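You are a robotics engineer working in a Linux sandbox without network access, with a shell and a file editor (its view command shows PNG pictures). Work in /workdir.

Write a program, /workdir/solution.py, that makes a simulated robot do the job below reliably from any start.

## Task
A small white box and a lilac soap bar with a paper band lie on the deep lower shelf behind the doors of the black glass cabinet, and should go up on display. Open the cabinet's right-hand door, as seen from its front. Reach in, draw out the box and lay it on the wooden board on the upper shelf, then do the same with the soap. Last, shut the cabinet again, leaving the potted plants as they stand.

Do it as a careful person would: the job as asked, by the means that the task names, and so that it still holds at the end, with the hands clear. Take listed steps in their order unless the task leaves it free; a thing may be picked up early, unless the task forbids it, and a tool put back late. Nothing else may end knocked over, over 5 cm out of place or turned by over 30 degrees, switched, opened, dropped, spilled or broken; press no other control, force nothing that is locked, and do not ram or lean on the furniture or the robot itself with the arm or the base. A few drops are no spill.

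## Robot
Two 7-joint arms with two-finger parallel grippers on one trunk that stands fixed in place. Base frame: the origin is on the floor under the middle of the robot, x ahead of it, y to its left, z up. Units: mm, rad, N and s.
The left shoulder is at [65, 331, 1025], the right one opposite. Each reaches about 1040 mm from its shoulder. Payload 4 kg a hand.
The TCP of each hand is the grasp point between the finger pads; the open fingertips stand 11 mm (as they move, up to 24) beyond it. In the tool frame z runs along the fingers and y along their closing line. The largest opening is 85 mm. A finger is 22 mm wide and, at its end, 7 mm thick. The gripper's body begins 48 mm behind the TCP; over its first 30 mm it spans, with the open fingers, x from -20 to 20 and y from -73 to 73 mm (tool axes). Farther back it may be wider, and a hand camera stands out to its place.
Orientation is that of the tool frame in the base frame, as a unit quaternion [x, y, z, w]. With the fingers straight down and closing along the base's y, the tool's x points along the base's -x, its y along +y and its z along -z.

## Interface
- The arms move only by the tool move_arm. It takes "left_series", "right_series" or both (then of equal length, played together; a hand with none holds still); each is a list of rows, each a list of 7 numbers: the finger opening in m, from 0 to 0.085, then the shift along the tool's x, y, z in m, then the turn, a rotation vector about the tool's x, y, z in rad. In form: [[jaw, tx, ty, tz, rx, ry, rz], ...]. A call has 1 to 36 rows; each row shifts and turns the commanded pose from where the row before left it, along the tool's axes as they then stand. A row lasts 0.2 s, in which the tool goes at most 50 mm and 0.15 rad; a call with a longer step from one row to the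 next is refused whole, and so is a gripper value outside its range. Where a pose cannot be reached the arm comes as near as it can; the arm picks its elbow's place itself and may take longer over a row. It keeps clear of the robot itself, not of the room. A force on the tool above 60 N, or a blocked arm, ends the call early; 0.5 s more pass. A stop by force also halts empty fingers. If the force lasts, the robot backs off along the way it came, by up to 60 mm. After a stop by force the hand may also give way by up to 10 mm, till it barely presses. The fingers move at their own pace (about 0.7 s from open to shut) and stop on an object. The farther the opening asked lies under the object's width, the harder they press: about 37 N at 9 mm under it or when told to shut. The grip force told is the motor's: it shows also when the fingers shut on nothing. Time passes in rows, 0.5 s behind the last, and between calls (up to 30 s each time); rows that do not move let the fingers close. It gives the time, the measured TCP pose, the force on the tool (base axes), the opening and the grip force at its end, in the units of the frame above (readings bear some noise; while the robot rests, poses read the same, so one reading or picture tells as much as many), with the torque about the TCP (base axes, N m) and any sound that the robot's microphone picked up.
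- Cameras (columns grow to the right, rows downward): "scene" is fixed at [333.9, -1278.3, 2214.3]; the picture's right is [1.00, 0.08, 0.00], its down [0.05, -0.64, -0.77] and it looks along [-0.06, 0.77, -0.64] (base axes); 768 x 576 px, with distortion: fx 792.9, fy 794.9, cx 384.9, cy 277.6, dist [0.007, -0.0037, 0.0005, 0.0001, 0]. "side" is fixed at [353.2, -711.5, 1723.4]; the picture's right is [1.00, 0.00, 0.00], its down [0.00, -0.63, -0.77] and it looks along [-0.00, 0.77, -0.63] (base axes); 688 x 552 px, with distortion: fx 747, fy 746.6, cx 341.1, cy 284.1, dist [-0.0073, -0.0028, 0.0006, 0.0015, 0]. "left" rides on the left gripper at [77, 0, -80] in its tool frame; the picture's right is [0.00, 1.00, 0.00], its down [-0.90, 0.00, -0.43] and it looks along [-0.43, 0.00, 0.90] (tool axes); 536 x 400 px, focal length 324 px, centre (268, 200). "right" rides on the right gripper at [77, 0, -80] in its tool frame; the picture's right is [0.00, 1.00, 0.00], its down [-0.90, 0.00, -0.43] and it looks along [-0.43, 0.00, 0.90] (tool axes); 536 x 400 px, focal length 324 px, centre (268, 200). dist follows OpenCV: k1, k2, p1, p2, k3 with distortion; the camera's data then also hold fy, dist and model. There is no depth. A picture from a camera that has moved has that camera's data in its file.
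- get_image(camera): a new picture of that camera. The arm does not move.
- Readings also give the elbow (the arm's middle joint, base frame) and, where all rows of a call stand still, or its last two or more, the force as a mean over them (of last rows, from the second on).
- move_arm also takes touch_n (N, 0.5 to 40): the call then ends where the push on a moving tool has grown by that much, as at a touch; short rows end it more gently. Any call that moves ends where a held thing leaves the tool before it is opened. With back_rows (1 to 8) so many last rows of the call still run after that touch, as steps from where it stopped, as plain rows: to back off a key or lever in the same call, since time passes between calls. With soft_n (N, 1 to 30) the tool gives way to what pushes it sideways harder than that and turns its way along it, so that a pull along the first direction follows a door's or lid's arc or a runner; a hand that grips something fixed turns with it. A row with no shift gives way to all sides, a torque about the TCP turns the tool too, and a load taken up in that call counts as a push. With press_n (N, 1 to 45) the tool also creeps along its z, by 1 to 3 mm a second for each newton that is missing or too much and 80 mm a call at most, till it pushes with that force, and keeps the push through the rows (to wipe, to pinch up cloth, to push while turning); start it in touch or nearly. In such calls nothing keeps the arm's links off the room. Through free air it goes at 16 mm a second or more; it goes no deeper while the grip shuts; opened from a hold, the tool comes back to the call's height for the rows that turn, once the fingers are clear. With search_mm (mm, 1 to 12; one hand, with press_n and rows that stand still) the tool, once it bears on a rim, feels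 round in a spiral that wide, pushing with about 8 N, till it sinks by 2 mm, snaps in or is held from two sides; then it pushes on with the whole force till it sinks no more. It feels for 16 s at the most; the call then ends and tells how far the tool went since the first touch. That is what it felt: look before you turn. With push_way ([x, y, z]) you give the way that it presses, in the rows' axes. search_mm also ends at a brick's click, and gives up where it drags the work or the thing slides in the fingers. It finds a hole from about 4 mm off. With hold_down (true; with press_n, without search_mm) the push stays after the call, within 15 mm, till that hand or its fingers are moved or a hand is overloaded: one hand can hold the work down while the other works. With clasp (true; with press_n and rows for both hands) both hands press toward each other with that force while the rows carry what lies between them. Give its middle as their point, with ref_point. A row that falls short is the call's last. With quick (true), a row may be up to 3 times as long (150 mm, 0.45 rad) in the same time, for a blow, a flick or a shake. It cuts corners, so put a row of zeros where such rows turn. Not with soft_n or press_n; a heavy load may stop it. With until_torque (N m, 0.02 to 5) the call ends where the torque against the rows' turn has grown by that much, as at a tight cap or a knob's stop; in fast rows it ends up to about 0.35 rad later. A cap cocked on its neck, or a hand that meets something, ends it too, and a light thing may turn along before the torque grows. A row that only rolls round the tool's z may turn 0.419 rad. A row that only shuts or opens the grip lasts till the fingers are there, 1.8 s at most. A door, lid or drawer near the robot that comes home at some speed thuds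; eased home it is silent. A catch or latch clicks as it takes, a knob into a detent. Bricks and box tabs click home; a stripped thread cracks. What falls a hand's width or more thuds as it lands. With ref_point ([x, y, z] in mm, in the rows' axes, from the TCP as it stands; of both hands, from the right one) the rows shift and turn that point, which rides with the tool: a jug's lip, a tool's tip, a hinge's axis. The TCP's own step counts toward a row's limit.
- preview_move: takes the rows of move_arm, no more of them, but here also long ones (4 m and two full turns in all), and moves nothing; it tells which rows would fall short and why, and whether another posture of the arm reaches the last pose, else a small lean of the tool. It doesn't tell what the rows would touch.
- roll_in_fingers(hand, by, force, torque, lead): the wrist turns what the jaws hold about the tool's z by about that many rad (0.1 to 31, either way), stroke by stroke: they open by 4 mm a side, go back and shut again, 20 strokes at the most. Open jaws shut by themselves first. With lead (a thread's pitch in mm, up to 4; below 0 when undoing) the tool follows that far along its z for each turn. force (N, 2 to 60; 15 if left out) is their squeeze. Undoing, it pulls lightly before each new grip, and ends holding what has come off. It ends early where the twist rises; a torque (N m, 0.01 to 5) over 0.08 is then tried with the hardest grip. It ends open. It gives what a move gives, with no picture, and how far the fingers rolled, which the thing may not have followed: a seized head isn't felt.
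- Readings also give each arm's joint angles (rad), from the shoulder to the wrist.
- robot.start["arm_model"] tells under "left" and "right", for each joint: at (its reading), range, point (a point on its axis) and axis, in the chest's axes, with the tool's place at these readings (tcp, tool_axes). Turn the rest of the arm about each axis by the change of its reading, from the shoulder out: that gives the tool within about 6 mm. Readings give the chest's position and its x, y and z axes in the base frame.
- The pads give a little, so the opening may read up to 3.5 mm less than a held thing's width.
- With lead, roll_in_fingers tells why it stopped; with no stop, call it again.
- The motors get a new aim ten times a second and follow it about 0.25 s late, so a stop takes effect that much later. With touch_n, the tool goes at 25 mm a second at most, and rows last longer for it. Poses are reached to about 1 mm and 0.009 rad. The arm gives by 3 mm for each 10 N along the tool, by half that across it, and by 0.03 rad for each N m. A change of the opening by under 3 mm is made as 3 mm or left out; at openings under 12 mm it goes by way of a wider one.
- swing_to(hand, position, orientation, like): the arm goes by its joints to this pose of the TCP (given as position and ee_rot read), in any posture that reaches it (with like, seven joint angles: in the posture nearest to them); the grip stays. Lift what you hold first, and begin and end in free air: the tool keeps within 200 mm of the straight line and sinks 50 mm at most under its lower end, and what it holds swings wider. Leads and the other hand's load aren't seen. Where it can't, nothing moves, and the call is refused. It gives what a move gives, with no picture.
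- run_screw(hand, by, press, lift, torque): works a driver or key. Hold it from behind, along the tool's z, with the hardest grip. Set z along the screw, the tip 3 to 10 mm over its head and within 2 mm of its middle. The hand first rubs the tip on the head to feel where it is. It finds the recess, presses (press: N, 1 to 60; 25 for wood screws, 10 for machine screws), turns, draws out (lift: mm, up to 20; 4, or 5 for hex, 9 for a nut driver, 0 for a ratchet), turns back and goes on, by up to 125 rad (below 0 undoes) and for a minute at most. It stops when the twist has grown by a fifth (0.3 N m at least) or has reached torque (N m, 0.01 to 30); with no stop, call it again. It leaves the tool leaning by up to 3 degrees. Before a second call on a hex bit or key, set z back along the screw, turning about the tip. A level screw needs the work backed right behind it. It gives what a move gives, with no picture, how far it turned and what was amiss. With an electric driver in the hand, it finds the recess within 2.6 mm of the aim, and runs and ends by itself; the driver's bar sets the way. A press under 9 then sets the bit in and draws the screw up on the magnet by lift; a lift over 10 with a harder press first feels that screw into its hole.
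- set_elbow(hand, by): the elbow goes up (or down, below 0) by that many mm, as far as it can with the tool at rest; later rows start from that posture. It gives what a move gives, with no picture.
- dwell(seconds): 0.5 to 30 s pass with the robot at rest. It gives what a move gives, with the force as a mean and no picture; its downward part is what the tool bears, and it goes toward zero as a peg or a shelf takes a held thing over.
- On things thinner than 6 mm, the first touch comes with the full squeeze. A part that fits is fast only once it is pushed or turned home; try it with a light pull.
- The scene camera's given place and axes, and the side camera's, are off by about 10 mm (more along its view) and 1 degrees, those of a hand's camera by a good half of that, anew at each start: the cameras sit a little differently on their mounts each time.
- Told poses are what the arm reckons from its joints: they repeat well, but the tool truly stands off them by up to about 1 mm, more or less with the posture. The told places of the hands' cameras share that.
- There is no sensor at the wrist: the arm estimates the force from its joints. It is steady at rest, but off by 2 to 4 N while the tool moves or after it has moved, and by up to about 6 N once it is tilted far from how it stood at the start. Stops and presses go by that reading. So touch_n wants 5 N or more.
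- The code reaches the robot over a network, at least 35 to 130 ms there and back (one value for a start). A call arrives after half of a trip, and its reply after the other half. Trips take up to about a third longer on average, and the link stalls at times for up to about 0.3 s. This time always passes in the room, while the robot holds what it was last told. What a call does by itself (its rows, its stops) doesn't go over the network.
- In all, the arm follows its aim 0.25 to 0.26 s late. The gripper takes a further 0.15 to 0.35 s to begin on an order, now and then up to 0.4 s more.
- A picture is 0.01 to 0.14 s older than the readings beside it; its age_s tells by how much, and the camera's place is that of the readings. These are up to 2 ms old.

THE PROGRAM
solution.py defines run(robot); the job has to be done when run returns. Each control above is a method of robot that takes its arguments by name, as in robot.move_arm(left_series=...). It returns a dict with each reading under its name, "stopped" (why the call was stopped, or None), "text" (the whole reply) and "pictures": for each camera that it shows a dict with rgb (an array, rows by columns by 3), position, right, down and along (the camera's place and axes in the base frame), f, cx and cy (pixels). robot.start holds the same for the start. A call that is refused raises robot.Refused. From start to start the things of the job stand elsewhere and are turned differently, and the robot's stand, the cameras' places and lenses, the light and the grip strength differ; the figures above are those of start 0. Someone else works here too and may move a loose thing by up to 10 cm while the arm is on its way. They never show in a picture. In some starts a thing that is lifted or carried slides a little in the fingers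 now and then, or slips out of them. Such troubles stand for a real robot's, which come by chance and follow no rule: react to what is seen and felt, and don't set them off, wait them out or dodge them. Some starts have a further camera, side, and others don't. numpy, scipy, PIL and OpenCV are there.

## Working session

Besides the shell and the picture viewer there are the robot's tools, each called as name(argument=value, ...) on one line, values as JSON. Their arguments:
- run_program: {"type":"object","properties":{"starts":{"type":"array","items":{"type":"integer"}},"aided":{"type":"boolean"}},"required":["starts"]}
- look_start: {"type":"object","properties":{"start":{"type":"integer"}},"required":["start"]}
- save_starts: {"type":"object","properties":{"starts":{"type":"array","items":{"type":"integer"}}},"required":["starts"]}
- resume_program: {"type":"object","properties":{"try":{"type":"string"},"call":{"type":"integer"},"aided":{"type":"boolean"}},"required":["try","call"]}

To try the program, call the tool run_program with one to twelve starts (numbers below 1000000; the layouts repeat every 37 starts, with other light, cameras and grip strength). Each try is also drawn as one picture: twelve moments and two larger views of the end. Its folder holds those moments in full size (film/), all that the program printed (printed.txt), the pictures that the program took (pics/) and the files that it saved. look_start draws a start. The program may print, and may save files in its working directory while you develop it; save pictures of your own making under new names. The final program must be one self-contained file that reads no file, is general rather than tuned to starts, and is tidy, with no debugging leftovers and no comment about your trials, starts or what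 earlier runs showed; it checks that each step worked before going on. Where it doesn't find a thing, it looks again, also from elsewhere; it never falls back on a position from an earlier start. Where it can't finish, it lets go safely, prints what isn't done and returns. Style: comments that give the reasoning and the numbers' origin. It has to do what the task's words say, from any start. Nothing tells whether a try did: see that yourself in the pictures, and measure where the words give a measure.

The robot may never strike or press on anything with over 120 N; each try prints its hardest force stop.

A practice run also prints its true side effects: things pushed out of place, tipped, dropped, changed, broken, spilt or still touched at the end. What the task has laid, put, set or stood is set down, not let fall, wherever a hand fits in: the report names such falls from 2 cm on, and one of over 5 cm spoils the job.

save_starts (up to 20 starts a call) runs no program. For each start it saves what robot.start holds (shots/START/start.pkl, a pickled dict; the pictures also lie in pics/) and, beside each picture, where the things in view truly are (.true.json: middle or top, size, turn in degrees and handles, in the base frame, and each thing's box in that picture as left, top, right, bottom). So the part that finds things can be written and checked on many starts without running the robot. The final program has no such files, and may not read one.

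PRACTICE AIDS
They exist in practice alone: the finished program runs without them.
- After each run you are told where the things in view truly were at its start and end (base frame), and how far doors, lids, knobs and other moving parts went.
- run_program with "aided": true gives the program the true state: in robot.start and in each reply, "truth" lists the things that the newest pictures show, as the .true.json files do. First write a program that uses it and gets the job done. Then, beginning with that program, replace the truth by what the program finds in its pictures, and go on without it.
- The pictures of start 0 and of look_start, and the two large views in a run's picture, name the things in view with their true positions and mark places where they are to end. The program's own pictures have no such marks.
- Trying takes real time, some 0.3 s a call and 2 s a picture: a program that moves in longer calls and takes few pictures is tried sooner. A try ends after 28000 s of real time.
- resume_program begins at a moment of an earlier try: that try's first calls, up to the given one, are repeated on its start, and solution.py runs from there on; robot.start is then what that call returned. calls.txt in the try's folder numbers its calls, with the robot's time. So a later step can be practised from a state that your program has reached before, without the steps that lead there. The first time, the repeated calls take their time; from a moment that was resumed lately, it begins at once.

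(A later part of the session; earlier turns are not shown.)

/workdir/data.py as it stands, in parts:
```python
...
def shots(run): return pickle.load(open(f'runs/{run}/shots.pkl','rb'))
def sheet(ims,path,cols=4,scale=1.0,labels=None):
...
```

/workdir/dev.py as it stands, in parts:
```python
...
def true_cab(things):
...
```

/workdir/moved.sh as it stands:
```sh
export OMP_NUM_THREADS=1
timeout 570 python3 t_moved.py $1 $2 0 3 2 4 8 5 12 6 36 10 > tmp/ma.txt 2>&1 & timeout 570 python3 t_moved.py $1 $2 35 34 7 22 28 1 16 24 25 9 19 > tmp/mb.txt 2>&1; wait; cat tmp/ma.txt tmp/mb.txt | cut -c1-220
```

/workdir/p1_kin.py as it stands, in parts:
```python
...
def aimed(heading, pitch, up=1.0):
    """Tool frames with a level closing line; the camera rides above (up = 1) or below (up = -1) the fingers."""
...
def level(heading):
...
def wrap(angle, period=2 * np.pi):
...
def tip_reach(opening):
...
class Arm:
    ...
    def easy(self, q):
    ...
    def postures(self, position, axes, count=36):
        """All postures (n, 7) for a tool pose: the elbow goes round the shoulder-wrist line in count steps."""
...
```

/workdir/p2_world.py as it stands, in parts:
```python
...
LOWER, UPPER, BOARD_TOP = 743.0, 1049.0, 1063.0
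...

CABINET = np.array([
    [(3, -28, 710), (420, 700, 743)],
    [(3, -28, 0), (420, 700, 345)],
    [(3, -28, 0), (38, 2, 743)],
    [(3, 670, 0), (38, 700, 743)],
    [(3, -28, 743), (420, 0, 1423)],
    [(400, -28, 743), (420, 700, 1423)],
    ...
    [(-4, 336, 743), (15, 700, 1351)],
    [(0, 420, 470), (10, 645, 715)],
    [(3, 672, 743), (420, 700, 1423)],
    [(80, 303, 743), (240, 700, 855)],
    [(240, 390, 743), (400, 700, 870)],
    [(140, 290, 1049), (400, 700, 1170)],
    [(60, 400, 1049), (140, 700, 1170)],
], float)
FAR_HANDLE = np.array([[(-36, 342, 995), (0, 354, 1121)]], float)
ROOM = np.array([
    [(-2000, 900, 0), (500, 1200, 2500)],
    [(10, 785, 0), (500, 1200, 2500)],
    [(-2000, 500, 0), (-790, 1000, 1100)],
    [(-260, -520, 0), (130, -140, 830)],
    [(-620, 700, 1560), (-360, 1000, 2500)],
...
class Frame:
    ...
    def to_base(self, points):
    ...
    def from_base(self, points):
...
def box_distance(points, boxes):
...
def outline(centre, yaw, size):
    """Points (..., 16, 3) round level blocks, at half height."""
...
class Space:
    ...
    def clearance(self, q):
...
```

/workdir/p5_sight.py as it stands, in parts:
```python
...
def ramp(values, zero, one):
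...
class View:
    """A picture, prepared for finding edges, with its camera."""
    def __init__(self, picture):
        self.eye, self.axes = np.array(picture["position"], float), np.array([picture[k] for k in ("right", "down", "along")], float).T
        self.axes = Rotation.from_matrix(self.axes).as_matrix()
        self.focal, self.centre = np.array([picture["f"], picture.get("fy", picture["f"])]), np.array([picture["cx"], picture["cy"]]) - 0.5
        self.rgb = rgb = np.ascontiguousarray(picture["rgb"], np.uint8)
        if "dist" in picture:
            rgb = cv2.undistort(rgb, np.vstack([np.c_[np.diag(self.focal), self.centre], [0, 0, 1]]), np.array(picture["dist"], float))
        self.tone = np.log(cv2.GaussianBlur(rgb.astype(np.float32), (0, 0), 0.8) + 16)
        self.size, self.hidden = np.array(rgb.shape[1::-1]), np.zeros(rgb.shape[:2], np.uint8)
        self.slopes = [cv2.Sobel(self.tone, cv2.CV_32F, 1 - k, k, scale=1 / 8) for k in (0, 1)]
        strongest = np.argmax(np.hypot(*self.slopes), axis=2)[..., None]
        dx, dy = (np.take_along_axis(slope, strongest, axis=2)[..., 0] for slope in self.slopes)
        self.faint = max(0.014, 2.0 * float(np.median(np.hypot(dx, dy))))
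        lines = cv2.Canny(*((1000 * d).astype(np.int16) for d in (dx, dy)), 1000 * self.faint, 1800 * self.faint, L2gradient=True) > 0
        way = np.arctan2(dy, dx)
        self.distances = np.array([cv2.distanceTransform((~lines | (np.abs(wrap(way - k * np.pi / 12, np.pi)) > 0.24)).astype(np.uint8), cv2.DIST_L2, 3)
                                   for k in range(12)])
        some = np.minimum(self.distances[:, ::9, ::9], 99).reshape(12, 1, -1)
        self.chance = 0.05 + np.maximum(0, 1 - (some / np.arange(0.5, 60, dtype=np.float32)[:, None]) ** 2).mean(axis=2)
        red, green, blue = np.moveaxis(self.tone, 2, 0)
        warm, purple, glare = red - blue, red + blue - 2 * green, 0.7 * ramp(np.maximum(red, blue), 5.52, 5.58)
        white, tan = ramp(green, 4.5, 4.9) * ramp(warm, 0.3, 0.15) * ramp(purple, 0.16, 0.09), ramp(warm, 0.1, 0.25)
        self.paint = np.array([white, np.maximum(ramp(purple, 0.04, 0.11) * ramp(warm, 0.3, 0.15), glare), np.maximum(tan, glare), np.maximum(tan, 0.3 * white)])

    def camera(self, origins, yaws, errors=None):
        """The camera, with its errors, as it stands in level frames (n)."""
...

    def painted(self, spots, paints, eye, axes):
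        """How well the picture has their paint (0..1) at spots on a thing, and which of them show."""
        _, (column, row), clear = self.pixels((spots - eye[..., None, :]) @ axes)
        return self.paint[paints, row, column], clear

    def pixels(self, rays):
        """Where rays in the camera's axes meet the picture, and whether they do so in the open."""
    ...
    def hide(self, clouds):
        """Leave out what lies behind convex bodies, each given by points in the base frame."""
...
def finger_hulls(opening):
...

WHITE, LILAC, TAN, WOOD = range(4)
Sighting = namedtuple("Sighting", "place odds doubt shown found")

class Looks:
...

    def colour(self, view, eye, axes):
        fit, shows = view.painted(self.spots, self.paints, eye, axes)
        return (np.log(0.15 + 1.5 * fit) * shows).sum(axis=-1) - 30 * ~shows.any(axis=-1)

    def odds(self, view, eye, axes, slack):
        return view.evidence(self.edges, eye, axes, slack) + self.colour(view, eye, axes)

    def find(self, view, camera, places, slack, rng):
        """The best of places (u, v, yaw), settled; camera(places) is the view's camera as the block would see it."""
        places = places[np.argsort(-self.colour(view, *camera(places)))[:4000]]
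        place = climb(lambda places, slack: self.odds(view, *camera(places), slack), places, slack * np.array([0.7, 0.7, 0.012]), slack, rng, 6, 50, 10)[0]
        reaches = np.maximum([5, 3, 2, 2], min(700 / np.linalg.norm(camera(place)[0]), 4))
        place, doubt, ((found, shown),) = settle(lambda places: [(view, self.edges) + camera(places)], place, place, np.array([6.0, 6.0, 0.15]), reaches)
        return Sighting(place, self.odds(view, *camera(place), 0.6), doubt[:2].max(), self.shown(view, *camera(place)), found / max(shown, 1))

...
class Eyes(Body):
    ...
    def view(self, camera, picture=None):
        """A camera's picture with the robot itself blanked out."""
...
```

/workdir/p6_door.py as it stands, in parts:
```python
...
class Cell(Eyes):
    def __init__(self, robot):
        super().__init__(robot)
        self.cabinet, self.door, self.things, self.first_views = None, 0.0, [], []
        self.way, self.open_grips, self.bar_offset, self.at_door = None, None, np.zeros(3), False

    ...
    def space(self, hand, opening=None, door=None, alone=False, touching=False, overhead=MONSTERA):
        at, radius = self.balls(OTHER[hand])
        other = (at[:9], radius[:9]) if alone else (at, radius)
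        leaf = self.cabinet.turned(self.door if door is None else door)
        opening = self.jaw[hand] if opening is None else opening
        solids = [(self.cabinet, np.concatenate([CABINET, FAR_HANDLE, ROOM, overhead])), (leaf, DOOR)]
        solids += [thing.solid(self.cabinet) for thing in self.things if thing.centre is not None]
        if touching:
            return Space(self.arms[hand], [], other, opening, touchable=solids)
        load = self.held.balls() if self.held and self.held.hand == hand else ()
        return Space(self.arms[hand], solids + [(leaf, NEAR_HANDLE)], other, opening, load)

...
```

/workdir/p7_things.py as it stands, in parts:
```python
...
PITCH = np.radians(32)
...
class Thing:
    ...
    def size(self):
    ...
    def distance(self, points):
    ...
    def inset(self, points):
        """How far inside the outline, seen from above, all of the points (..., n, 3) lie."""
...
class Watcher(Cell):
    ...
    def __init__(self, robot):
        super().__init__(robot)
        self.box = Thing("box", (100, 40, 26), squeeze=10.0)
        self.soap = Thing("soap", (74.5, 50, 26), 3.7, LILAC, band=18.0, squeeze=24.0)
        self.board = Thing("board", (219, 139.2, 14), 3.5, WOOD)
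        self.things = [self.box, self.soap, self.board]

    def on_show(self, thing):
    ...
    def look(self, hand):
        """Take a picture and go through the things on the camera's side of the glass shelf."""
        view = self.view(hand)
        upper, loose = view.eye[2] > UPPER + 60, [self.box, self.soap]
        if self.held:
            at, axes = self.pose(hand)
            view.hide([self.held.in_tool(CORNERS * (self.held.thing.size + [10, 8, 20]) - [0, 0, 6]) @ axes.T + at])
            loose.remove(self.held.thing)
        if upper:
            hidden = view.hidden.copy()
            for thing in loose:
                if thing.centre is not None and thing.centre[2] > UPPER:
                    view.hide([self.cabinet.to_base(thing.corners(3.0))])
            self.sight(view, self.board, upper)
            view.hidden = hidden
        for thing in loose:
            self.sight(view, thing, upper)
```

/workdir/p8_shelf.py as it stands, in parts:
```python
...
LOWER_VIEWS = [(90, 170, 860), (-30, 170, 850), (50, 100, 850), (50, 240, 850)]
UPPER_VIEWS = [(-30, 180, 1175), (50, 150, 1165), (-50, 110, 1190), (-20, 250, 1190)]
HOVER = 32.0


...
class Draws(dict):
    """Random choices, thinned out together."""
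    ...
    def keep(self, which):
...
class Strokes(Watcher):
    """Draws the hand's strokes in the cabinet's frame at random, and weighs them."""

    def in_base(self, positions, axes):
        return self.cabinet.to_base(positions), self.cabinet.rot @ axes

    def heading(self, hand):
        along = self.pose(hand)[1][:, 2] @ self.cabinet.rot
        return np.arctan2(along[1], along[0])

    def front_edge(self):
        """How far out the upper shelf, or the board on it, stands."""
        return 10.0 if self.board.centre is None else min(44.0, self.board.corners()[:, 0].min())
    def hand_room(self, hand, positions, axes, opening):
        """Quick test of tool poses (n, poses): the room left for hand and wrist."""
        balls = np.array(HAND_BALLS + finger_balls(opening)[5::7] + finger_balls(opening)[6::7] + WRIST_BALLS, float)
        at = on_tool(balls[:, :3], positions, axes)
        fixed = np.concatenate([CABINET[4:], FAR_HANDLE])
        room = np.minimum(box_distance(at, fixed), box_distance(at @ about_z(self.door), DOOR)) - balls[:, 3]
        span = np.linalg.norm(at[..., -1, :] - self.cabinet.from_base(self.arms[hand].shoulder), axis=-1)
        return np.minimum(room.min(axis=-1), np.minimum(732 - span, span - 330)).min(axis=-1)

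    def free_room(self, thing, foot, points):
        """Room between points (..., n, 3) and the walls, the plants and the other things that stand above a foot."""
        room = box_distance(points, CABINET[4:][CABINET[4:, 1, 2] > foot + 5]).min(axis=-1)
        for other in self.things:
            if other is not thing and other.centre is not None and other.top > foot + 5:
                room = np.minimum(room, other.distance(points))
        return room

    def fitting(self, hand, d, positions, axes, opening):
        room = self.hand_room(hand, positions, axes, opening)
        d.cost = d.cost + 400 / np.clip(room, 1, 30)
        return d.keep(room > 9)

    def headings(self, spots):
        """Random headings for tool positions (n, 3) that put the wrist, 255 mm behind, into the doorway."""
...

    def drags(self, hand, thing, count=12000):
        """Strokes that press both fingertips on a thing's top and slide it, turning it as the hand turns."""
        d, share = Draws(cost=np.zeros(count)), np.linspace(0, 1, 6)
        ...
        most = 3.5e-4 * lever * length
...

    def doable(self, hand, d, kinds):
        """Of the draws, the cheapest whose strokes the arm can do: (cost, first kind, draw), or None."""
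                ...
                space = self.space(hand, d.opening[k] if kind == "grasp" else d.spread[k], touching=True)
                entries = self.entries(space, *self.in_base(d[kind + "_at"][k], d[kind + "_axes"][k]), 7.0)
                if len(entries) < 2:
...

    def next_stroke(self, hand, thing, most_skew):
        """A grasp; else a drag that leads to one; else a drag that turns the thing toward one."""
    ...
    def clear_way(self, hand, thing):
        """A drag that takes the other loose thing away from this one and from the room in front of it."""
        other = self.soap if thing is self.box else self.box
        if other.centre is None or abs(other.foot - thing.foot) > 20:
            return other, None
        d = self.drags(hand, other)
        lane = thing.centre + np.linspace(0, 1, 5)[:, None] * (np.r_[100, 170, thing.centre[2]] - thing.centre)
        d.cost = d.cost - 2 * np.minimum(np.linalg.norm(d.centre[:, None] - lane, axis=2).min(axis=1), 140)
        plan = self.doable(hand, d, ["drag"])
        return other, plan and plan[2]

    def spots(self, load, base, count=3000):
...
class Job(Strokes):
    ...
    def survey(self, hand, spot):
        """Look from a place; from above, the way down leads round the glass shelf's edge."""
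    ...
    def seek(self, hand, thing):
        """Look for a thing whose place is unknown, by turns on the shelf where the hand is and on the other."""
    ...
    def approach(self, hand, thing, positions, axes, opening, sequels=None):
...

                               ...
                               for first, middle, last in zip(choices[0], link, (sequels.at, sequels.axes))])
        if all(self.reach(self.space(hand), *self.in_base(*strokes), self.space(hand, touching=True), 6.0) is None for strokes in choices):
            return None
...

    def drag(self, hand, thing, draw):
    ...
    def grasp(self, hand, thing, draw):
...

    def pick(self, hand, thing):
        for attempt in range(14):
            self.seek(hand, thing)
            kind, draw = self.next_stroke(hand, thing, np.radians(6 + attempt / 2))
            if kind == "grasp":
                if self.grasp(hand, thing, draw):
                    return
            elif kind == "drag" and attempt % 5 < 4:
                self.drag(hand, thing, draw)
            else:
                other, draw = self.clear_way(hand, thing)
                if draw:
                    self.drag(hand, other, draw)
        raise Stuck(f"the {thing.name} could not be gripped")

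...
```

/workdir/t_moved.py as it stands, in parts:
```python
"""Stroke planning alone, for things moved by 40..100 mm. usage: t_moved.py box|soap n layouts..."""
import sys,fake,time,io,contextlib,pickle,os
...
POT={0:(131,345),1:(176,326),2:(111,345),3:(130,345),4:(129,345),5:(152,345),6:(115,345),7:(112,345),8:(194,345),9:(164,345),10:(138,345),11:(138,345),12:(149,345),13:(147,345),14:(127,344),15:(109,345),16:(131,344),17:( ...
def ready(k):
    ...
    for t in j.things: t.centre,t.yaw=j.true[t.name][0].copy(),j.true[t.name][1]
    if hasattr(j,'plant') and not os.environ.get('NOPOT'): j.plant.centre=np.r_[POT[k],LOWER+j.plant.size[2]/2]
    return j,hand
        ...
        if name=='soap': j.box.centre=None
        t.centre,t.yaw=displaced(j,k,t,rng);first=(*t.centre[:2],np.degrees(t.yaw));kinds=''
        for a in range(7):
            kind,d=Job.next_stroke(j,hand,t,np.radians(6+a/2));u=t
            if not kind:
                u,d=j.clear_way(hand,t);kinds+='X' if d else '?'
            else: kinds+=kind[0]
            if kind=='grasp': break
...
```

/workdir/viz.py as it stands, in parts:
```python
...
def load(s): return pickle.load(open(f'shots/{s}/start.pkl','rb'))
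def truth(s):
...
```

View /workdir/tmp/s.png

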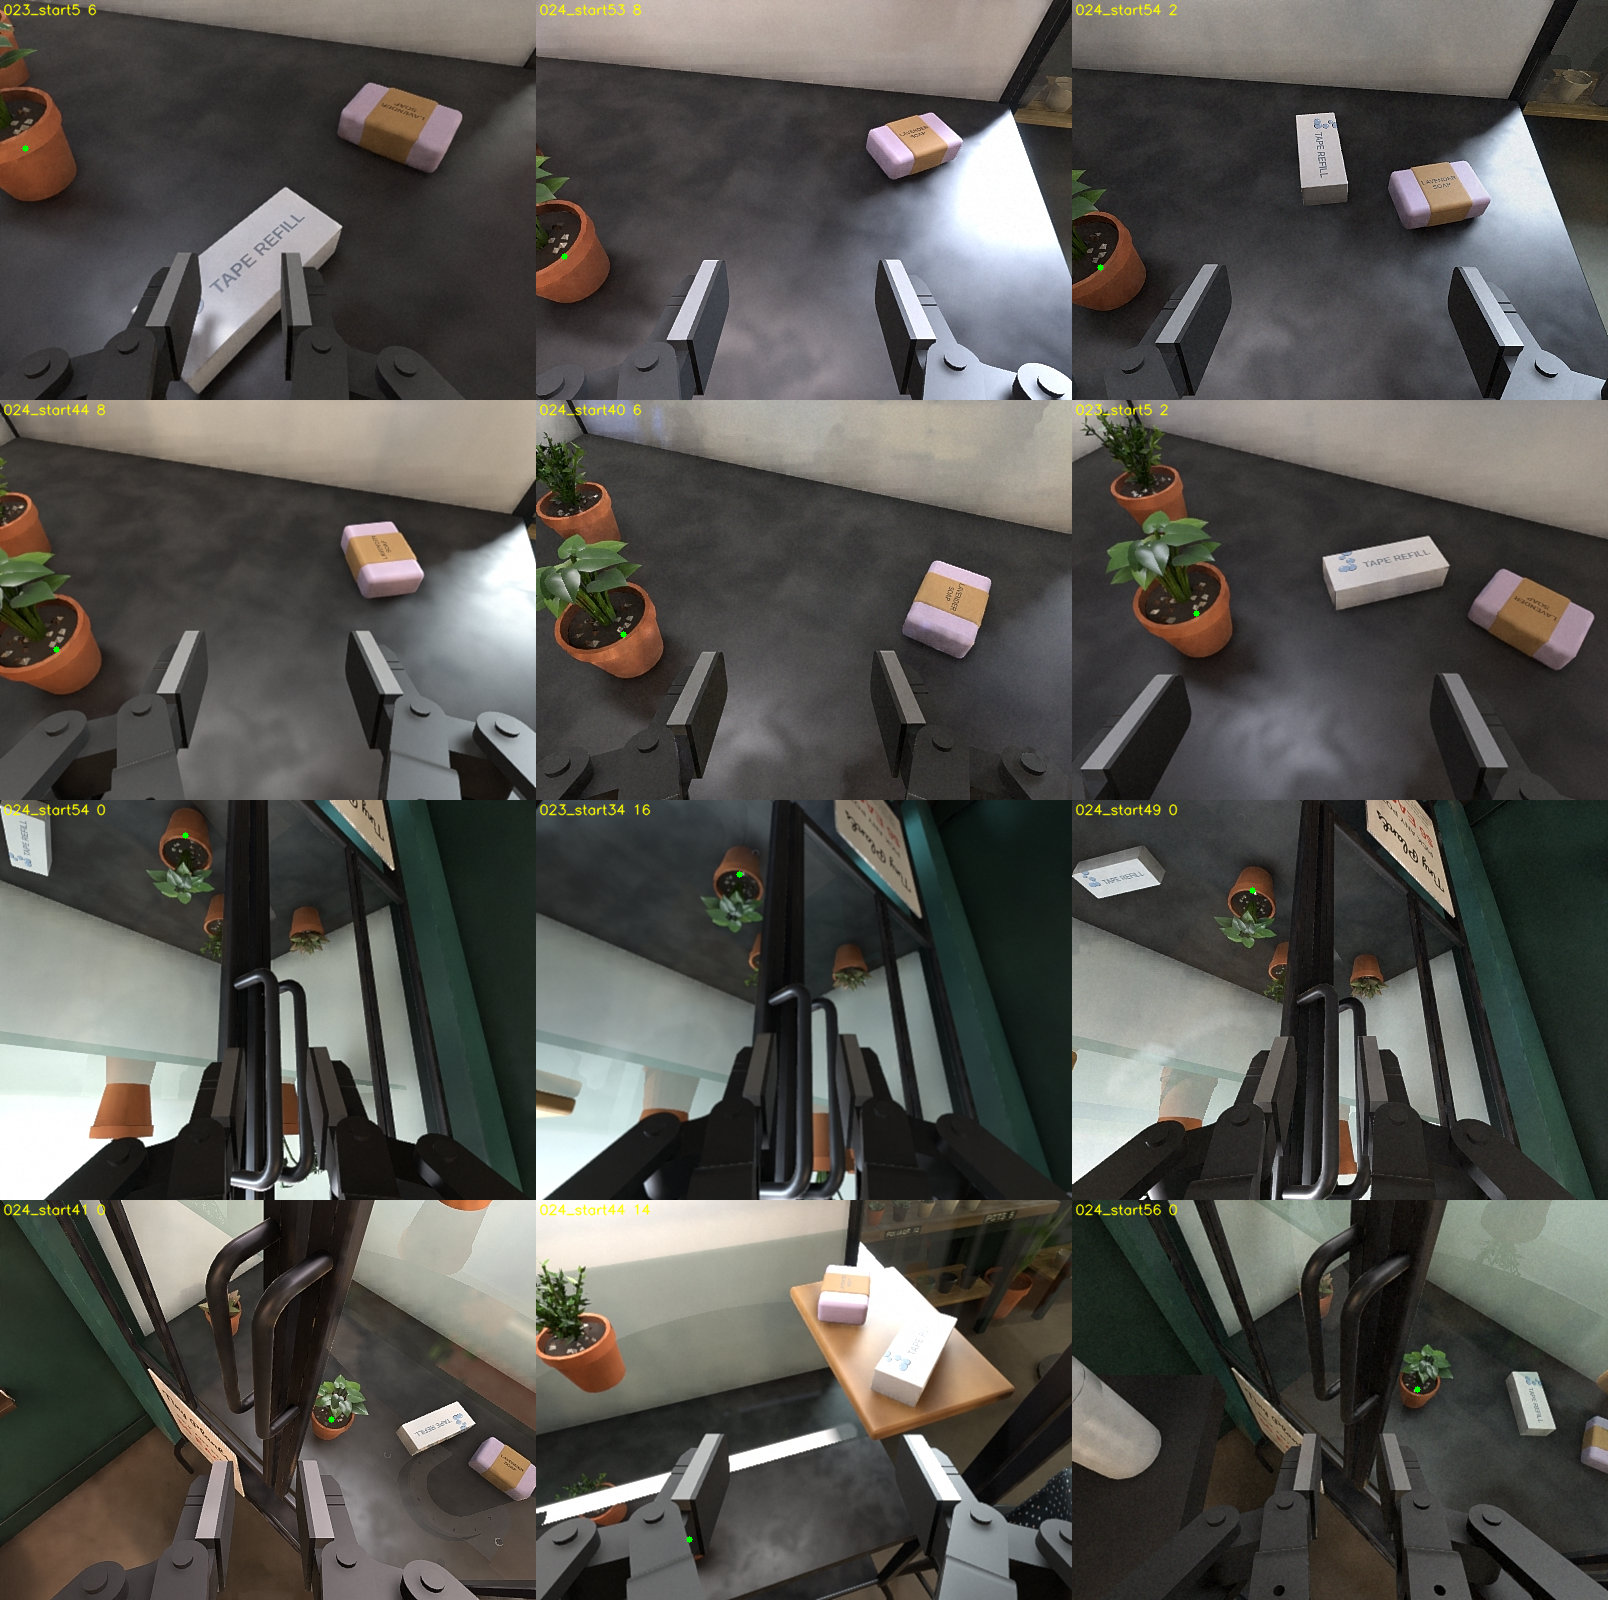

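```bash
cd /workdir && cat > tmp/potf.py <<'E'
import sys;sys.path.insert(0,'/workdir')
import glob,pickle,data,viz
from p8_shelf import *
from t_moved import POT
from dev import true_cab
ims=[]
for r,i in (('024_start40',6),('023_start5',2),('024_start44',8),('024_start54',0),('024_start41',0),('024_start49',0)):
    k=int(r.split('start')[1])%37;cab=true_cab(viz.truth(k));sh=data.shots(r)[i];e,A=sh['eye'];rgb=sh['pic']['rgb']
    t=np.log(cv2.GaussianBlur(rgb.astype(np.float32),(0,0),.8)+16)
    def px(P):
        c=(cab.to_base(P)-e)@A;return c[...,:2]/c[...,2:]*324+[267.5,199.5]
    c=px(np.r_[POT[k],785]);x0,y0=np.clip(c-85,0,[366,230]).astype(int)
    a=np.linspace(0,6.283,40);im=cv2.resize(np.ascontiguousarray(rgb[y0:y0+170,x0:x0+170]),None,fx=3,fy=3,interpolation=cv2.INTER_CUBIC)
    m=cv2.resize((ramp(t[...,0]-t[...,1],.25,.42)[y0:y0+170,x0:x0+170]*255).astype(np.uint8),None,fx=1.5,fy=1.5)
    for rad,z,col in ((22,743,(0,255,0)),(30,795,(0,255,255)),(36,848,(255,255,0))):
        P=np.c_[POT[k][0]+rad*np.cos(a),POT[k][1]+rad*np.sin(a),z+0*a];cv2.polylines(im,[((px(P)-[x0,y0]+.5)*3).astype(np.int32)],False,col,1)
    im[-128:,-128:]=cv2.resize(m,(128,128))[...,None]
    ims.append(im)
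data.sheet(ims,'tmp/s.png',3,1.0)
E
python3 tmp/potf.py
```

```text
(no output)
```

View /workdir/tmp/s.png

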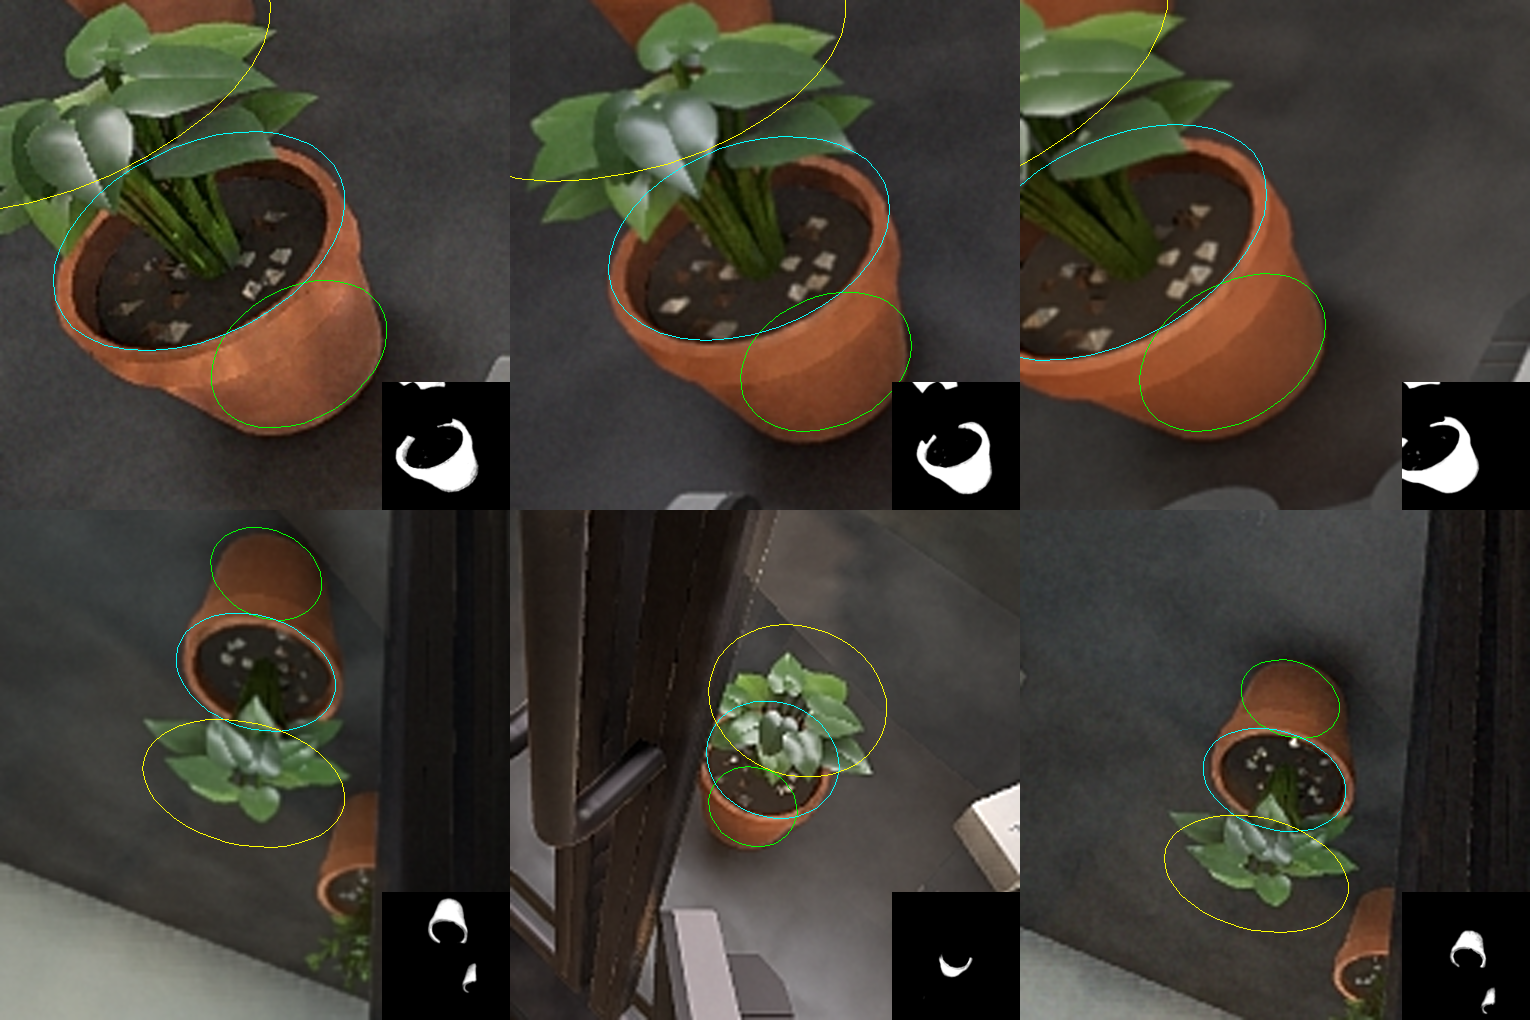

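```bash
cd /workdir && mkdir -p old/ctx4 && cp p*.py fake.py devjob.py old/ctx4/ && python3 - <<'E'
import re
def sub(f,a,b,n=1):
    s=open(f).read();assert s.count(a)>=1,(f,a);open(f,'w').write(s.replace(a,b) if n==0 else s.replace(a,b,n))
# world
sub('p2_world.py','''    [(80, 303, 743), (240, 700, 855)],
    [(240, 390, 743), (400, 700, 870)],
''','''    [(60, 410, 743), (400, 700, 870)],
''')
sub('p2_world.py','FAR_HANDLE = ','''POT_ZONE = np.array([[(75, 295, 743), (240, 410, 850)]], float)
POT = np.array([[(-40, -22, 743), (40, 22, 850)], [(-22, -40, 743), (22, 40, 850)]], float)
FAR_HANDLE = ''')
# sight
sub('p5_sight.py','''        self.paint = np.array([white, np.maximum(ramp(purple, 0.04, 0.11) * ramp(warm, 0.3, 0.15), glare), np.maximum(tan, glare), np.maximum(tan, 0.3 * white)])''',
'''        lilac, clay = ramp(purple, 0.04, 0.11) * ramp(warm, 0.3, 0.15), ramp(red - green, 0.25, 0.42)
        self.paint = np.array([white, np.maximum(lilac, glare), np.maximum(tan, glare), np.maximum(tan, 0.3 * white), clay, 1 - clay])''')
sub('p5_sight.py','''    def painted(self, spots, paints, eye, axes):
        """How well the picture has their paint (0..1) at spots on a thing, and which of them show."""
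        _, (column, row), clear = self.pixels((spots - eye[..., None, :]) @ axes)
        return self.paint[paints, row, column], clear
''','''    def painted(self, spots, paints, eye, axes):
        """For cameras (n) in a thing's frame: the log odds that spots on it have their paints."""
        _, (column, row), shows = self.pixels((spots - eye[..., None, :]) @ axes)
        return (np.log(0.15 + 1.5 * self.paint[paints, row, column]) * shows).sum(axis=-1) - 30 * ~shows.any(axis=-1)
''')
sub('p5_sight.py','''    def colour(self, view, eye, axes):
        fit, shows = view.painted(self.spots, self.paints, eye, axes)
        return (np.log(0.15 + 1.5 * fit) * shows).sum(axis=-1) - 30 * ~shows.any(axis=-1)

''','')
sub('p5_sight.py','self.colour(view, eye, axes)','view.painted(self.spots, self.paints, eye, axes)')
sub('p5_sight.py','-self.colour(view, *camera(places))','-view.painted(self.spots, self.paints, *camera(places))')
sub('p5_sight.py','WHITE, LILAC, TAN, WOOD = range(4)\n','''WHITE, LILAC, TAN, WOOD, CLAY, NO_CLAY = range(6)


def find_pot(view, cabinet):
    """The log odds and the place (u, v, 0) of the clay pot that stands nearest to the doorway on the lower shelf."""
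    ways, heights = np.linspace(-1.3, 1.3, 9), np.linspace(4, 46, 8)
    wall = [level(way) * (21.5 + 0.15 * z) + [0, 0, z] for way in ways for z in heights]
    around = [level(1.2 * way) * radius + [0, 0, z] for way in ways for radius, z in ((26, 0), (20, 50))]
    around += [(0, side * (27 + 0.17 * z), z) for side in (-1, 1) for z in heights]
    places = np.stack(np.meshgrid(np.arange(50, 370, 3), np.arange(270, 400, 3), 0), axis=-1).reshape(-1, 3)
    feet = cabinet.to_base(places + [0, 0, LOWER])
    facing = np.arctan2(view.eye[1] - feet[:, 1], view.eye[0] - feet[:, 0])
    odds = view.painted(np.array(wall + around), np.repeat([CLAY, NO_CLAY], [len(wall), len(around)]), *view.camera(feet, facing))
    return odds.max(), places[odds > odds.max() - 2].mean(axis=0)


''')
E
cat > tmp/pott.py <<'E'
import sys;sys.path.insert(0,'/workdir')
import glob,pickle,data,viz
from p8_shelf import *
from t_moved import POT as TP
for f in sorted(glob.glob('runs/02[34]*/shots.pkl')):
    r=f.split('/')[1];k=int(r.split('start')[1])%37;o=[]
    for i,sh in enumerate(pickle.load(open(f,'rb'))):
        if not sh['cab'] or i>16: continue
        v=View(sh['pic']);v.eye,v.axes=sh['eye'];at,A=sh['pose'];v.hide(finger_hulls(min(sh['width'],85))@A.T+at)
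        s,p=find_pot(v,Frame(*sh['cab']));e=p[:2]-TP[k]
        if s>8 or i==0: o.append('%d%s:%.0f(%.0f,%.0f)'%(i,'u' if v.eye[2]>1100 else 'l',s,*e))
    print(r,*o)
E
export OMP_NUM_THREADS=1; time python3 tmp/pott.py
```

```text
023_start34 0u:-6(-58,-74)
023_start5 0u:42(3,3) 1u:45(-3,3) 2l:50(-3,0) 4l:38(-3,2) 5l:33(-3,0) 6l:34(-4,-2) 9u:10(-6,2) 10l:22(-5,-1) 13u:21(-3,3) 14u:48(-3,0) 15u:47(-3,0) 16u:41(3,3)
024_start40 0u:6(-56,-29) 1u:11(-4,0) 6l:51(-2,3)
024_start41 0u:41(-1,3) 1u:42(2,3) 2l:26(-2,2)
024_start44 0u:6(-48,-16) 1u:41(-2,0) 2l:25(1,6) 8l:43(-0,2)
024_start48 0l:35(2,3) 1u:38(2,3) 2l:28(-1,3) 7l:24(-3,2) 10l:26(-2,2) 15l:37(2,3)
024_start49 0u:38(2,3) 1u:40(-3,3) 2l:9(-7,0) 8l:23(-4,2) 15u:20(-3,3)
024_start51 0u:7(-66,-24) 2l:15(7,10)
024_start52 0u:-4(-17,-26) 13u:25(-6,0) 16u:42(-5,0)
024_start53 0u:6(-66,-22) 2l:33(-4,2) 8l:39(-3,4)
024_start54 0l:36(6,6) 1u:39(0,6) 2l:40(0,3) 8l:30(-3,3) 15l:39(3,6)
024_start56 0u:28(4,4) 2l:31(-4,-0)
024_start57
024_start59 0l:10(6,6) 2l:26(-2,2) 6l:34(-0,4) 10l:37(1,5) 11l:25(-4,0) 15l:9(6,5)
real	0m22.490s
user	0m21.406s
sys	0m0.867s
```

```bash
cd /workdir && python3 - <<'E'
def sub(f,a,b,n=1):
    s=open(f).read();assert s.count(a)>=1,(f,a);open(f,'w').write(s.replace(a,b) if n==0 else s.replace(a,b,n))
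sub('p2_world.py','''CABINET = np.array([
    [(3, -28, 710), (420, 700, 743)],
    [(3, -28, 0), (420, 700, 345)],
    [(3, -28, 0), (38, 2, 743)],
    [(3, 670, 0), (38, 700, 743)],
''','''STAND = np.array([
    [(3, -28, 710), (420, 700, 743)],
    [(3, -28, 0), (420, 700, 345)],
    [(3, -28, 0), (38, 2, 743)],
    [(3, 670, 0), (38, 700, 743)],
    [(0, 420, 415), (10, 655, 715)],
], float)
CASE = np.array([
''')
sub('p2_world.py','''    [(0, 420, 470), (10, 645, 715)],
''','''    [(-36, 342, 995), (0, 354, 1121)],
''')
sub('p2_world.py','FAR_HANDLE = np.array([[(-36, 342, 995), (0, 354, 1121)]], float)\n','')
sub('p6_door.py','np.concatenate([CABINET, FAR_HANDLE, ROOM, overhead])','np.concatenate([STAND, self.case, ROOM, overhead])')
sub('p6_door.py','''        self.way, self.open_grips,''','''        self.case = np.concatenate([CASE, POT_ZONE])
        self.way, self.open_grips,''')
sub('p7_things.py','''        self.things = [self.box, self.soap, self.board]
''','''        self.things, self.pot_odds = [self.box, self.soap, self.board], 20.0
''')
sub('p7_things.py','''        if upper:
            hidden = view''','''        odds, place = find_pot(view, self.cabinet)
        if odds > self.pot_odds:
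            print("     pot", place.round(), odds.round())  #DEV
            self.pot_odds, self.case = odds, np.concatenate([CASE, POT + place])
        if upper:
            hidden = view''')
sub('p8_shelf.py','''        fixed = np.concatenate([CABINET[4:], FAR_HANDLE])
        room = np.minimum(box_distance(at, fixed),''','''        room = np.minimum(box_distance(at, self.case),''')
sub('p8_shelf.py','CABINET[4:][CABINET[4:, 1, 2] > foot + 5]','self.case[self.case[:, 1, 2] > foot + 5]')
s=open('p8_shelf.py').read()
a=s.index('    def drags(self');b=s.index('    def doable(')
s=s[:a]+'''    def pressing(self, d, spots, headings):
        """Tool poses (n, poses) that press the fingertips' lower edges 3 mm into spots."""
        axes = aimed(headings, d.pitch[:, None])
        tips = np.c_[np.full(len(spots), -11.0), np.zeros(len(spots)), tip_reach(d.spread)]
        return spots - [0, 0, 3] - np.einsum("nkij,nj->nki", axes, tips), axes

    def presses(self, hand, thing, count=5000):
        """Ways to set both fingertips on a thing's top, as far apart as it allows, at some offset along its length."""
        d = Draws(offset=self.rng.triangular(-1, 0, 1, count) * (thing.size[0] / 2 - 13), pitch=self.rng.uniform(0.8, 1.35, count) * PITCH)
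        d.spot = np.r_[thing.centre[:2], thing.top] + d.offset[:, None] * level(np.asarray(thing.yaw))
        d.first = self.headings(d.spot)
        spans = np.c_[np.full(count, thing.size[1] / 2 - 6.5), thing.size[0] / 2 - 9 - np.abs(d.offset)]
        d.lever = np.minimum((spans / (np.abs(level(d.first - thing.yaw)[:, :2]) + 1e-6)).min(axis=1), 32.0)
        d.spread, d.cost = np.maximum(2 * d.lever - 7, 0), 110 + 0.05 * d.offset ** 2
        return d.keep(self.hand_room(hand, *self.pressing(d, d.spot[:, None], d.first[:, None]), 40.0) > 9)

    def drags(self, hand, thing, count=12000):
        """Strokes that press on a thing's top and slide it, turning it as the hand turns."""
        d, share = self.presses(hand, thing), np.linspace(0, 1, 6)
        d = d.keep(np.resize(np.arange(len(d.cost)), count if len(d.cost) else 0))
        count = len(d.cost)
        goals = np.c_[self.rng.uniform((110, 55), (330, 260), (count, 2)), d.spot[:, 2]]
        goals = d.spot + (goals - d.spot) * np.sqrt(self.rng.uniform(0.03, 1, (count, 1)))
        bend = self.rng.normal(0, 30, (count, 1, 3)) * [1, 1, 0] * (4 * share * (1 - share))[:, None]
        spots = d.spot[:, None] + share[:, None] * (goals - d.spot)[:, None] + bend
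        length = np.linalg.norm(np.diff(spots, axis=1), axis=2).sum(axis=1)
        most = 3.5e-4 * d.lever * length
        angles = np.clip(self.headings(goals) - d.first, -most, most)[:, None] * share
        centres = spots - d.offset[:, None, None] * level(thing.yaw + angles) - [0, 0, thing.size[2] / 2]
        at, axes = self.pressing(d, spots, d.first[:, None] + angles)
        d.centre, d.yaw = centres[:, -1], wrap(thing.yaw + angles[:, -1], np.pi)
        d.drag_at = np.concatenate([at[:, :1] + [0, 0, 18] - 30 * level(d.first)[:, None], at[:, :1] + [0, 0, 9], at, at[:, -1:] + [0, 0, 14]], axis=1)
        d.drag_axes = axes[:, [0, 0, 0, 1, 2, 3, 4, 5, 5]]
        rooms = self.free_room(thing, thing.foot, outline(centres, thing.yaw + angles, thing.size))
        d.cost = d.cost + 0.2 * length + 30 * np.abs(angles[:, -1]) + 100 / np.clip(rooms[:, 1:].min(axis=1), 2, 15) + 200 / np.clip(rooms[:, -1], 2, 30)
        borne = self.board.inset(centres) > 10 if thing.foot > UPPER + 5 and self.board.centre is not None else centres[..., 0].min(axis=1) > min(90, thing.centre[0] - 1)
        d = d.keep(np.flatnonzero((rooms.min(axis=1) > np.minimum(4.0, rooms[:, 0] - 1)) & borne)[:6000])
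        return self.fitting(hand, d, d.drag_at[:, ::2], d.drag_axes[:, ::2], 40.0)

'''+s[b:]
open('p8_shelf.py','w').write(s)
sub('t_moved.py','''    if hasattr(j,'plant') and not os.environ.get('NOPOT'): j.plant.centre=np.r_[POT[k],LOWER+j.plant.size[2]/2]''','''    if not os.environ.get('NOPOT'): j.case=np.concatenate([CASE,POT+np.r_[POTS[k],0]])''')
sub('t_moved.py','POT={','POTS={');sub('t_moved.py','-POT[k]','-POTS[k]')
E
sed -i 's/from t_moved import POT as TP/from t_moved import POTS as TP/' tmp/pott.py; bash moved.sh box 5
```

```text
0 l dg dg ddg dg dg cpu 6
3 l dg dg g dg g cpu 4
2 l g g dg g g cpu 2
4 l ddg dg Xddg(223,321,-22) ddg ddg cpu 10
8 l ddg ddg ddg ddg ddg cpu 9
5 l dg dg ddg ddg dg cpu 6
12 l dg dg dg dg dg cpu 6
6 l ddg dg dddddg(267,315,-40) ddg ddg cpu 12
36 l dg g XXXXXXX(264,283,0) g dg cpu 11
10 r g dg dg dg g cpu 4
failed 1 of 50 strokes 2.20
35 r dg dg dg dg dg cpu 5
34 r ddg ddg ddg dg dg cpu 9
7 l dg dg dg dg ddg cpu 5
22 l dg dg dg Xdg dg cpu 6
28 l dg g ddg dg dg cpu 5
1 l dg XXXXXXX(274,311,-28) ddg ddg dg cpu 12
16 l dg dg g g dg cpu 4
24 l dg dg dg dg dg cpu 5
25 l dg dg dg dg dg cpu 4
9 l dg dg dg dg dg cpu 5
19 l g g dg dg dg cpu 4
failed 1 of 55 strokes 2.06
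```

```bash
cd /workdir && cat > tmp/stage.py <<'E'
import sys;sys.path.insert(0,'/workdir')
from t_moved import *
np.set_printoptions(suppress=True,linewidth=200,precision=1)
k=int(sys.argv[1]);u,v,yaw=map(float,sys.argv[2:5])
j,hand=ready(k);print(hand,'shoulder',j.cabinet.from_base(j.arms[hand].shoulder),'door',np.degrees(j.door),'soap',j.soap.centre)
t=getattr(j,sys.argv[5]) if len(sys.argv)>5 else j.box
if t is j.soap: j.box.centre=None
t.centre[:2]=u,v;t.yaw=np.radians(yaw)
d=j.presses(hand,t);print('presses',len(d.cost))
if len(d.cost):
    print(' heading',np.degrees(np.percentile(d.first,[0,50,100])),'pitch',np.degrees(np.percentile(d.pitch,[0,50,100])),'off',np.percentile(d.offset,[0,50,100]))
    at,ax=j.in_base(*j.pressing(d,d.spot[:,None],d.first[:,None]));sp=j.space(hand,40.,touching=True);R=[]
    for i in range(min(200,len(at))):
        q=j.arms[hand].postures(at[i,0],ax[i,0],48);q=q[j.arms[hand].easy(q)];R.append(sp.clearance(q).max() if len(q) else -99)
    R=np.array(R);print(' arm room',np.percentile(R,[0,25,50,75,100]),(R>7).sum(),'of',len(R))
    if (R>7).any(): print('  ok heading',np.degrees(d.first[:len(R)][R>7][:8]),'pitch',np.degrees(d.pitch[:len(R)][R>7][:8]))
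d=j.drags(hand,t);print('drags',len(d.cost))
E
export OMP_NUM_THREADS=1; python3 tmp/stage.py 36 264 283 0; python3 tmp/stage.py 1 274 311 -28;python3 tmp/stage.py 6 267 315 -40
```

```text
left shoulder [-363.2  746.  1024.8] door 59.99999999999999 soap [275. 133. 756.]
presses 1
 heading [24.9 24.9 24.9] pitch [34.7 34.7 34.7] off [27.4 27.4 27.4]
 arm room [14.3 14.3 14.3 14.3 14.3] 1 of 1
  ok heading [24.9] pitch [34.7]
drags 0
left shoulder [-347.3  507.  1024.7] door 90.0 soap [276.5  99.7 756. ]
presses 27
 heading [52.6 57.8 64.2] pitch [27.5 35.  37.3] off [15.1 24.6 33.8]
 arm room [12.3 16.1 18.4 22.1 24.8] 27 of 27
  ok heading [64.2 58.3 64.2 57.3 64.2 57.8 64.2 56.3] pitch [36.3 34.9 35.2 36.1 37.2 34.4 37.1 35.8]
drags 0
left shoulder [-363.   745.9 1024.8] door 59.99999999999999 soap [262.  87. 756.]
presses 300
 heading [12.7 28.2 36.6] pitch [25.6 31.6 36.1] off [-6.6 11.7 33.8]
 arm room [ 9.2 13.4 16.7 20.5 29. ] 200 of 200
  ok heading [16.6 32.6 32.5 33.7 23.9 17.5 33.1 29.4] pitch [28.9 26.7 35.7 31.  31.3 33.5 29.9 35. ]
drags 544
```

```bash
cd /workdir && python3 - <<'E'
def sub(f,a,b,n=1):
    s=open(f).read();assert s.count(a)>=1,(f,a);open(f,'w').write(s.replace(a,b) if n==0 else s.replace(a,b,n))
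f='p8_shelf.py'
sub(f,'''    """Draws the hand's strokes in the cabinet's frame at random, and weighs them."""
''','''    """Draws the hand's strokes in the cabinet's frame at random, and weighs them."""

    leeway = LEEWAY
''')
sub(f,'HOVER = 32.0\n','HOVER, LEEWAY = 32.0, 9.0\n')
sub(f,'return d.keep(room > 9)','return d.keep(room > self.leeway)')
sub(f,'40.0) > 9)','40.0) > self.leeway)')
sub(f,'d[kind + "_axes"][k]), 7.0)','d[kind + "_axes"][k]), self.leeway - 2)')
sub(f,'self.space(hand, touching=True), 6.0) is None','self.space(hand, touching=True), self.leeway - 3) is None')
sub(f,'''        if other.centre is None or abs(other.foot - thing.foot) > 20:
            return other, None
        d = self.drags(hand, other)
        lane = thing.centre + np.linspace(0, 1, 5)[:, None] * (np.r_[100, 170, thing.centre[2]] - thing.centre)
''','''        lane = thing.centre + np.linspace(0, 1, 5)[:, None] * (np.r_[100, 170, thing.centre[2]] - thing.centre)
        if other.centre is None or other.distance(lane) > 75:
            return other, None
        d = self.drags(hand, other)
''')
sub(f,'''        for attempt in range(14):
            self.seek(hand, thing)
            kind, draw = self.next_stroke(hand, thing, np.radians(6 + attempt / 2))
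            if kind == "grasp":
                if self.grasp(hand, thing, draw):
                    return
            elif kind == "drag" and attempt % 5 < 4:
                self.drag(hand, thing, draw)
            else:
                other, draw = self.clear_way(hand, thing)
                if draw:
                    self.drag(hand, other, draw)
''','''        setbacks, self.leeway = 0, LEEWAY
        for attempt in range(20):
            self.seek(hand, thing)
            kind, draw = self.next_stroke(hand, thing, np.radians(6 + attempt / 3))
            if kind == "grasp":
                if self.grasp(hand, thing, draw):
                    return
            elif kind == "drag" and attempt % 6 < 5:
                self.drag(hand, thing, draw)
            else:
                self.make_room(hand, thing, setbacks)
                setbacks += 1
''')
sub(f,'''    def pick(self, hand, thing):
''','''    def make_room(self, hand, thing, setbacks):
        """No stroke will do. By turns look again, where the plant shows too, and move the other thing; ask for less leeway."""
        other, draw = self.clear_way(hand, thing) if setbacks % 2 else (None, None)
        if draw:
            self.drag(hand, other, draw)
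        else:
            self.survey(hand, (UPPER_VIEWS if thing.top > UPPER else LOWER_VIEWS)[3 - setbacks % 4])
        self.leeway = max(LEEWAY - 2 * setbacks, 3.0)

    def pick(self, hand, thing):
''')
sub('t_moved.py','''                u,d=j.clear_way(hand,t);kinds+='X' if d else '?'
''','''                u,d=j.clear_way(hand,t) if sb%2 else (None,None);kinds+='X' if d else '?';j.leeway=max(LEEWAY-2*sb,3);sb+=1
''')
sub('t_moved.py',"kinds=''","kinds='';sb=0")
sub('t_moved.py',"range(7)","range(12)")
E
bash moved.sh box 16
```

```text
0 l dg dg ddg dg dg dg dg dg dddg(220,287,-52) dg dg ddg ddg dg dg dg cpu 20
3 l dg dg g dg g dg g dg dg dg g dg g g dg dg cpu 14
2 l g g dg g g g g dg g dg dg dg g g g g cpu 9
4 l ddg dg ???dddg(223,321,-22) ddg ddg dg dg dg dg ddg dg dg dg dg dg dg cpu 26
8 l ddg ddg ddg ddg ddg ddg ddg ddg ddg ddg ddg ??dddg(334,301,88) ddg ddg ddg ddg cpu 39
5 l dg dg ddg ddg dg dg dddg(241,295,-50) dddg(254,288,-50) dg dg dg dg ddddg(303,322,-50) ddg ddg dg cpu 21
12 l dg dg dg dg dg dg dg dg dg dg dg dg dddg(233,292,-31) dg dg dg cpu 19
6 l ddg dg dddddg(267,315,-40) ddg ddg ddg dg dg dg dg ddg ddg ddg dg ddg dg cpu 39
36 l dg g ??dg(264,283,0) g dg g dg dg dg dg dg dg g g g ????dg(296,313,0) cpu 17
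10 r g dg dg dg g g dg g dg g g dg dg g dg dg cpu 11
failed 0 of 160 strokes 2.21
35 r dg dg dg dg dg dg dg dg ddg dg dg dg dg dg dg dg cpu 18
34 r ddg ddg ddg dg dg ddg dg dg ddg ddg ddg dg ddg dg ddg ddg cpu 27
7 l dg dg dg dg ddg dg dg dg ddg dg dg dg dg dg dg dg cpu 18
22 l dg dg dg ??dg(237,263,-1) dg g g g ??dg(268,278,-1) dg dg g g dg dg dg cpu 15
28 l dg g ddg dg dg ddg dg dg dddg(257,302,-38) dg dg dg dg dg dg dddg(266,292,-38) cpu 20
1 l dg ??ddddg(274,311,-28) ddg ddg dg ddg dg dg dg dg ddddg(306,312,-28) ddg dg dg dg dg cpu 23
16 l dg dg g g dg g dg g dg ddg dg g g dg dg g cpu 12
24 l dg dg dg dg dg ddg dg dg dddg(299,318,-21) dg dg dg dg dg dddg(289,315,-21) ddg cpu 19
25 l dg dg dg dg dg dg ???dg(257,309,70) dg dg dg dg dg dg dg dg dg cpu 15
9 l dg dg dg dg dg dg dg dg ddg ddg dg dg dg dg dg dg cpu 17
19 l g g dg dg dg dg dg dg dg dg dg g dg dg dg dg cpu 15
failed 0 of 176 strokes 2.18
```

```bash
cd /workdir && bash moved.sh soap 16
```

```text
0 l ddg g g g ddg g g g g dg g g g g g g cpu 21
3 l dg g dg g g dg g dg dg g g g g g g dg cpu 7
2 l g g g g dg g g g dg g g g dg g g g cpu 9
4 l g dg g g g g g g g g g g dg g g g cpu 9
8 l dg dg dg g dg dg dg dg dg dg dg dg g g dg dg cpu 17
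5 l g g g g g dg g g g g g g g g g g cpu 3
12 l g g dg dg g g dg dg g dg dg g dg g g dg cpu 11
6 l g dg g g g g g g g dg g g g dg g g cpu 9
36 l ddg dg dg dg dg g dg dg dg dg dg dg dg dg dg dg cpu 38
10 r dg dg dg dg dg dg g dg g dg dg g g dg dg dg cpu 12
failed 0 of 160 strokes 1.43
35 r g g g g dg g g g g g g g g g g g cpu 3
34 r g g dg g g g g g dg dg g g g g g dg cpu 8
7 l g dg dg dg g dg dg dg dg dg dg dg dg g dg g cpu 16
22 l dg dg dg g g dg dg dg dg dg dg dg dg dg dg g cpu 23
28 l dg g g dg dg g g dg g dg dg g dg dg dg g cpu 18
1 l g g g g g g g g g g g g g g dg g cpu 3
16 l dg dg g g dg dg dg dg dg dg dg g g dg dg dg cpu 23
24 l dg g g g dg g g g g g g g g g g g cpu 6
25 l g g dg g g g g g g g g g g g g g cpu 7
9 l g dg dg g dg dg g g g dg dg dg dg dg dg dg cpu 12
19 l g g dg dg g g g dg g dg dg g g g dg g cpu 8
failed 0 of 176 strokes 1.41
```

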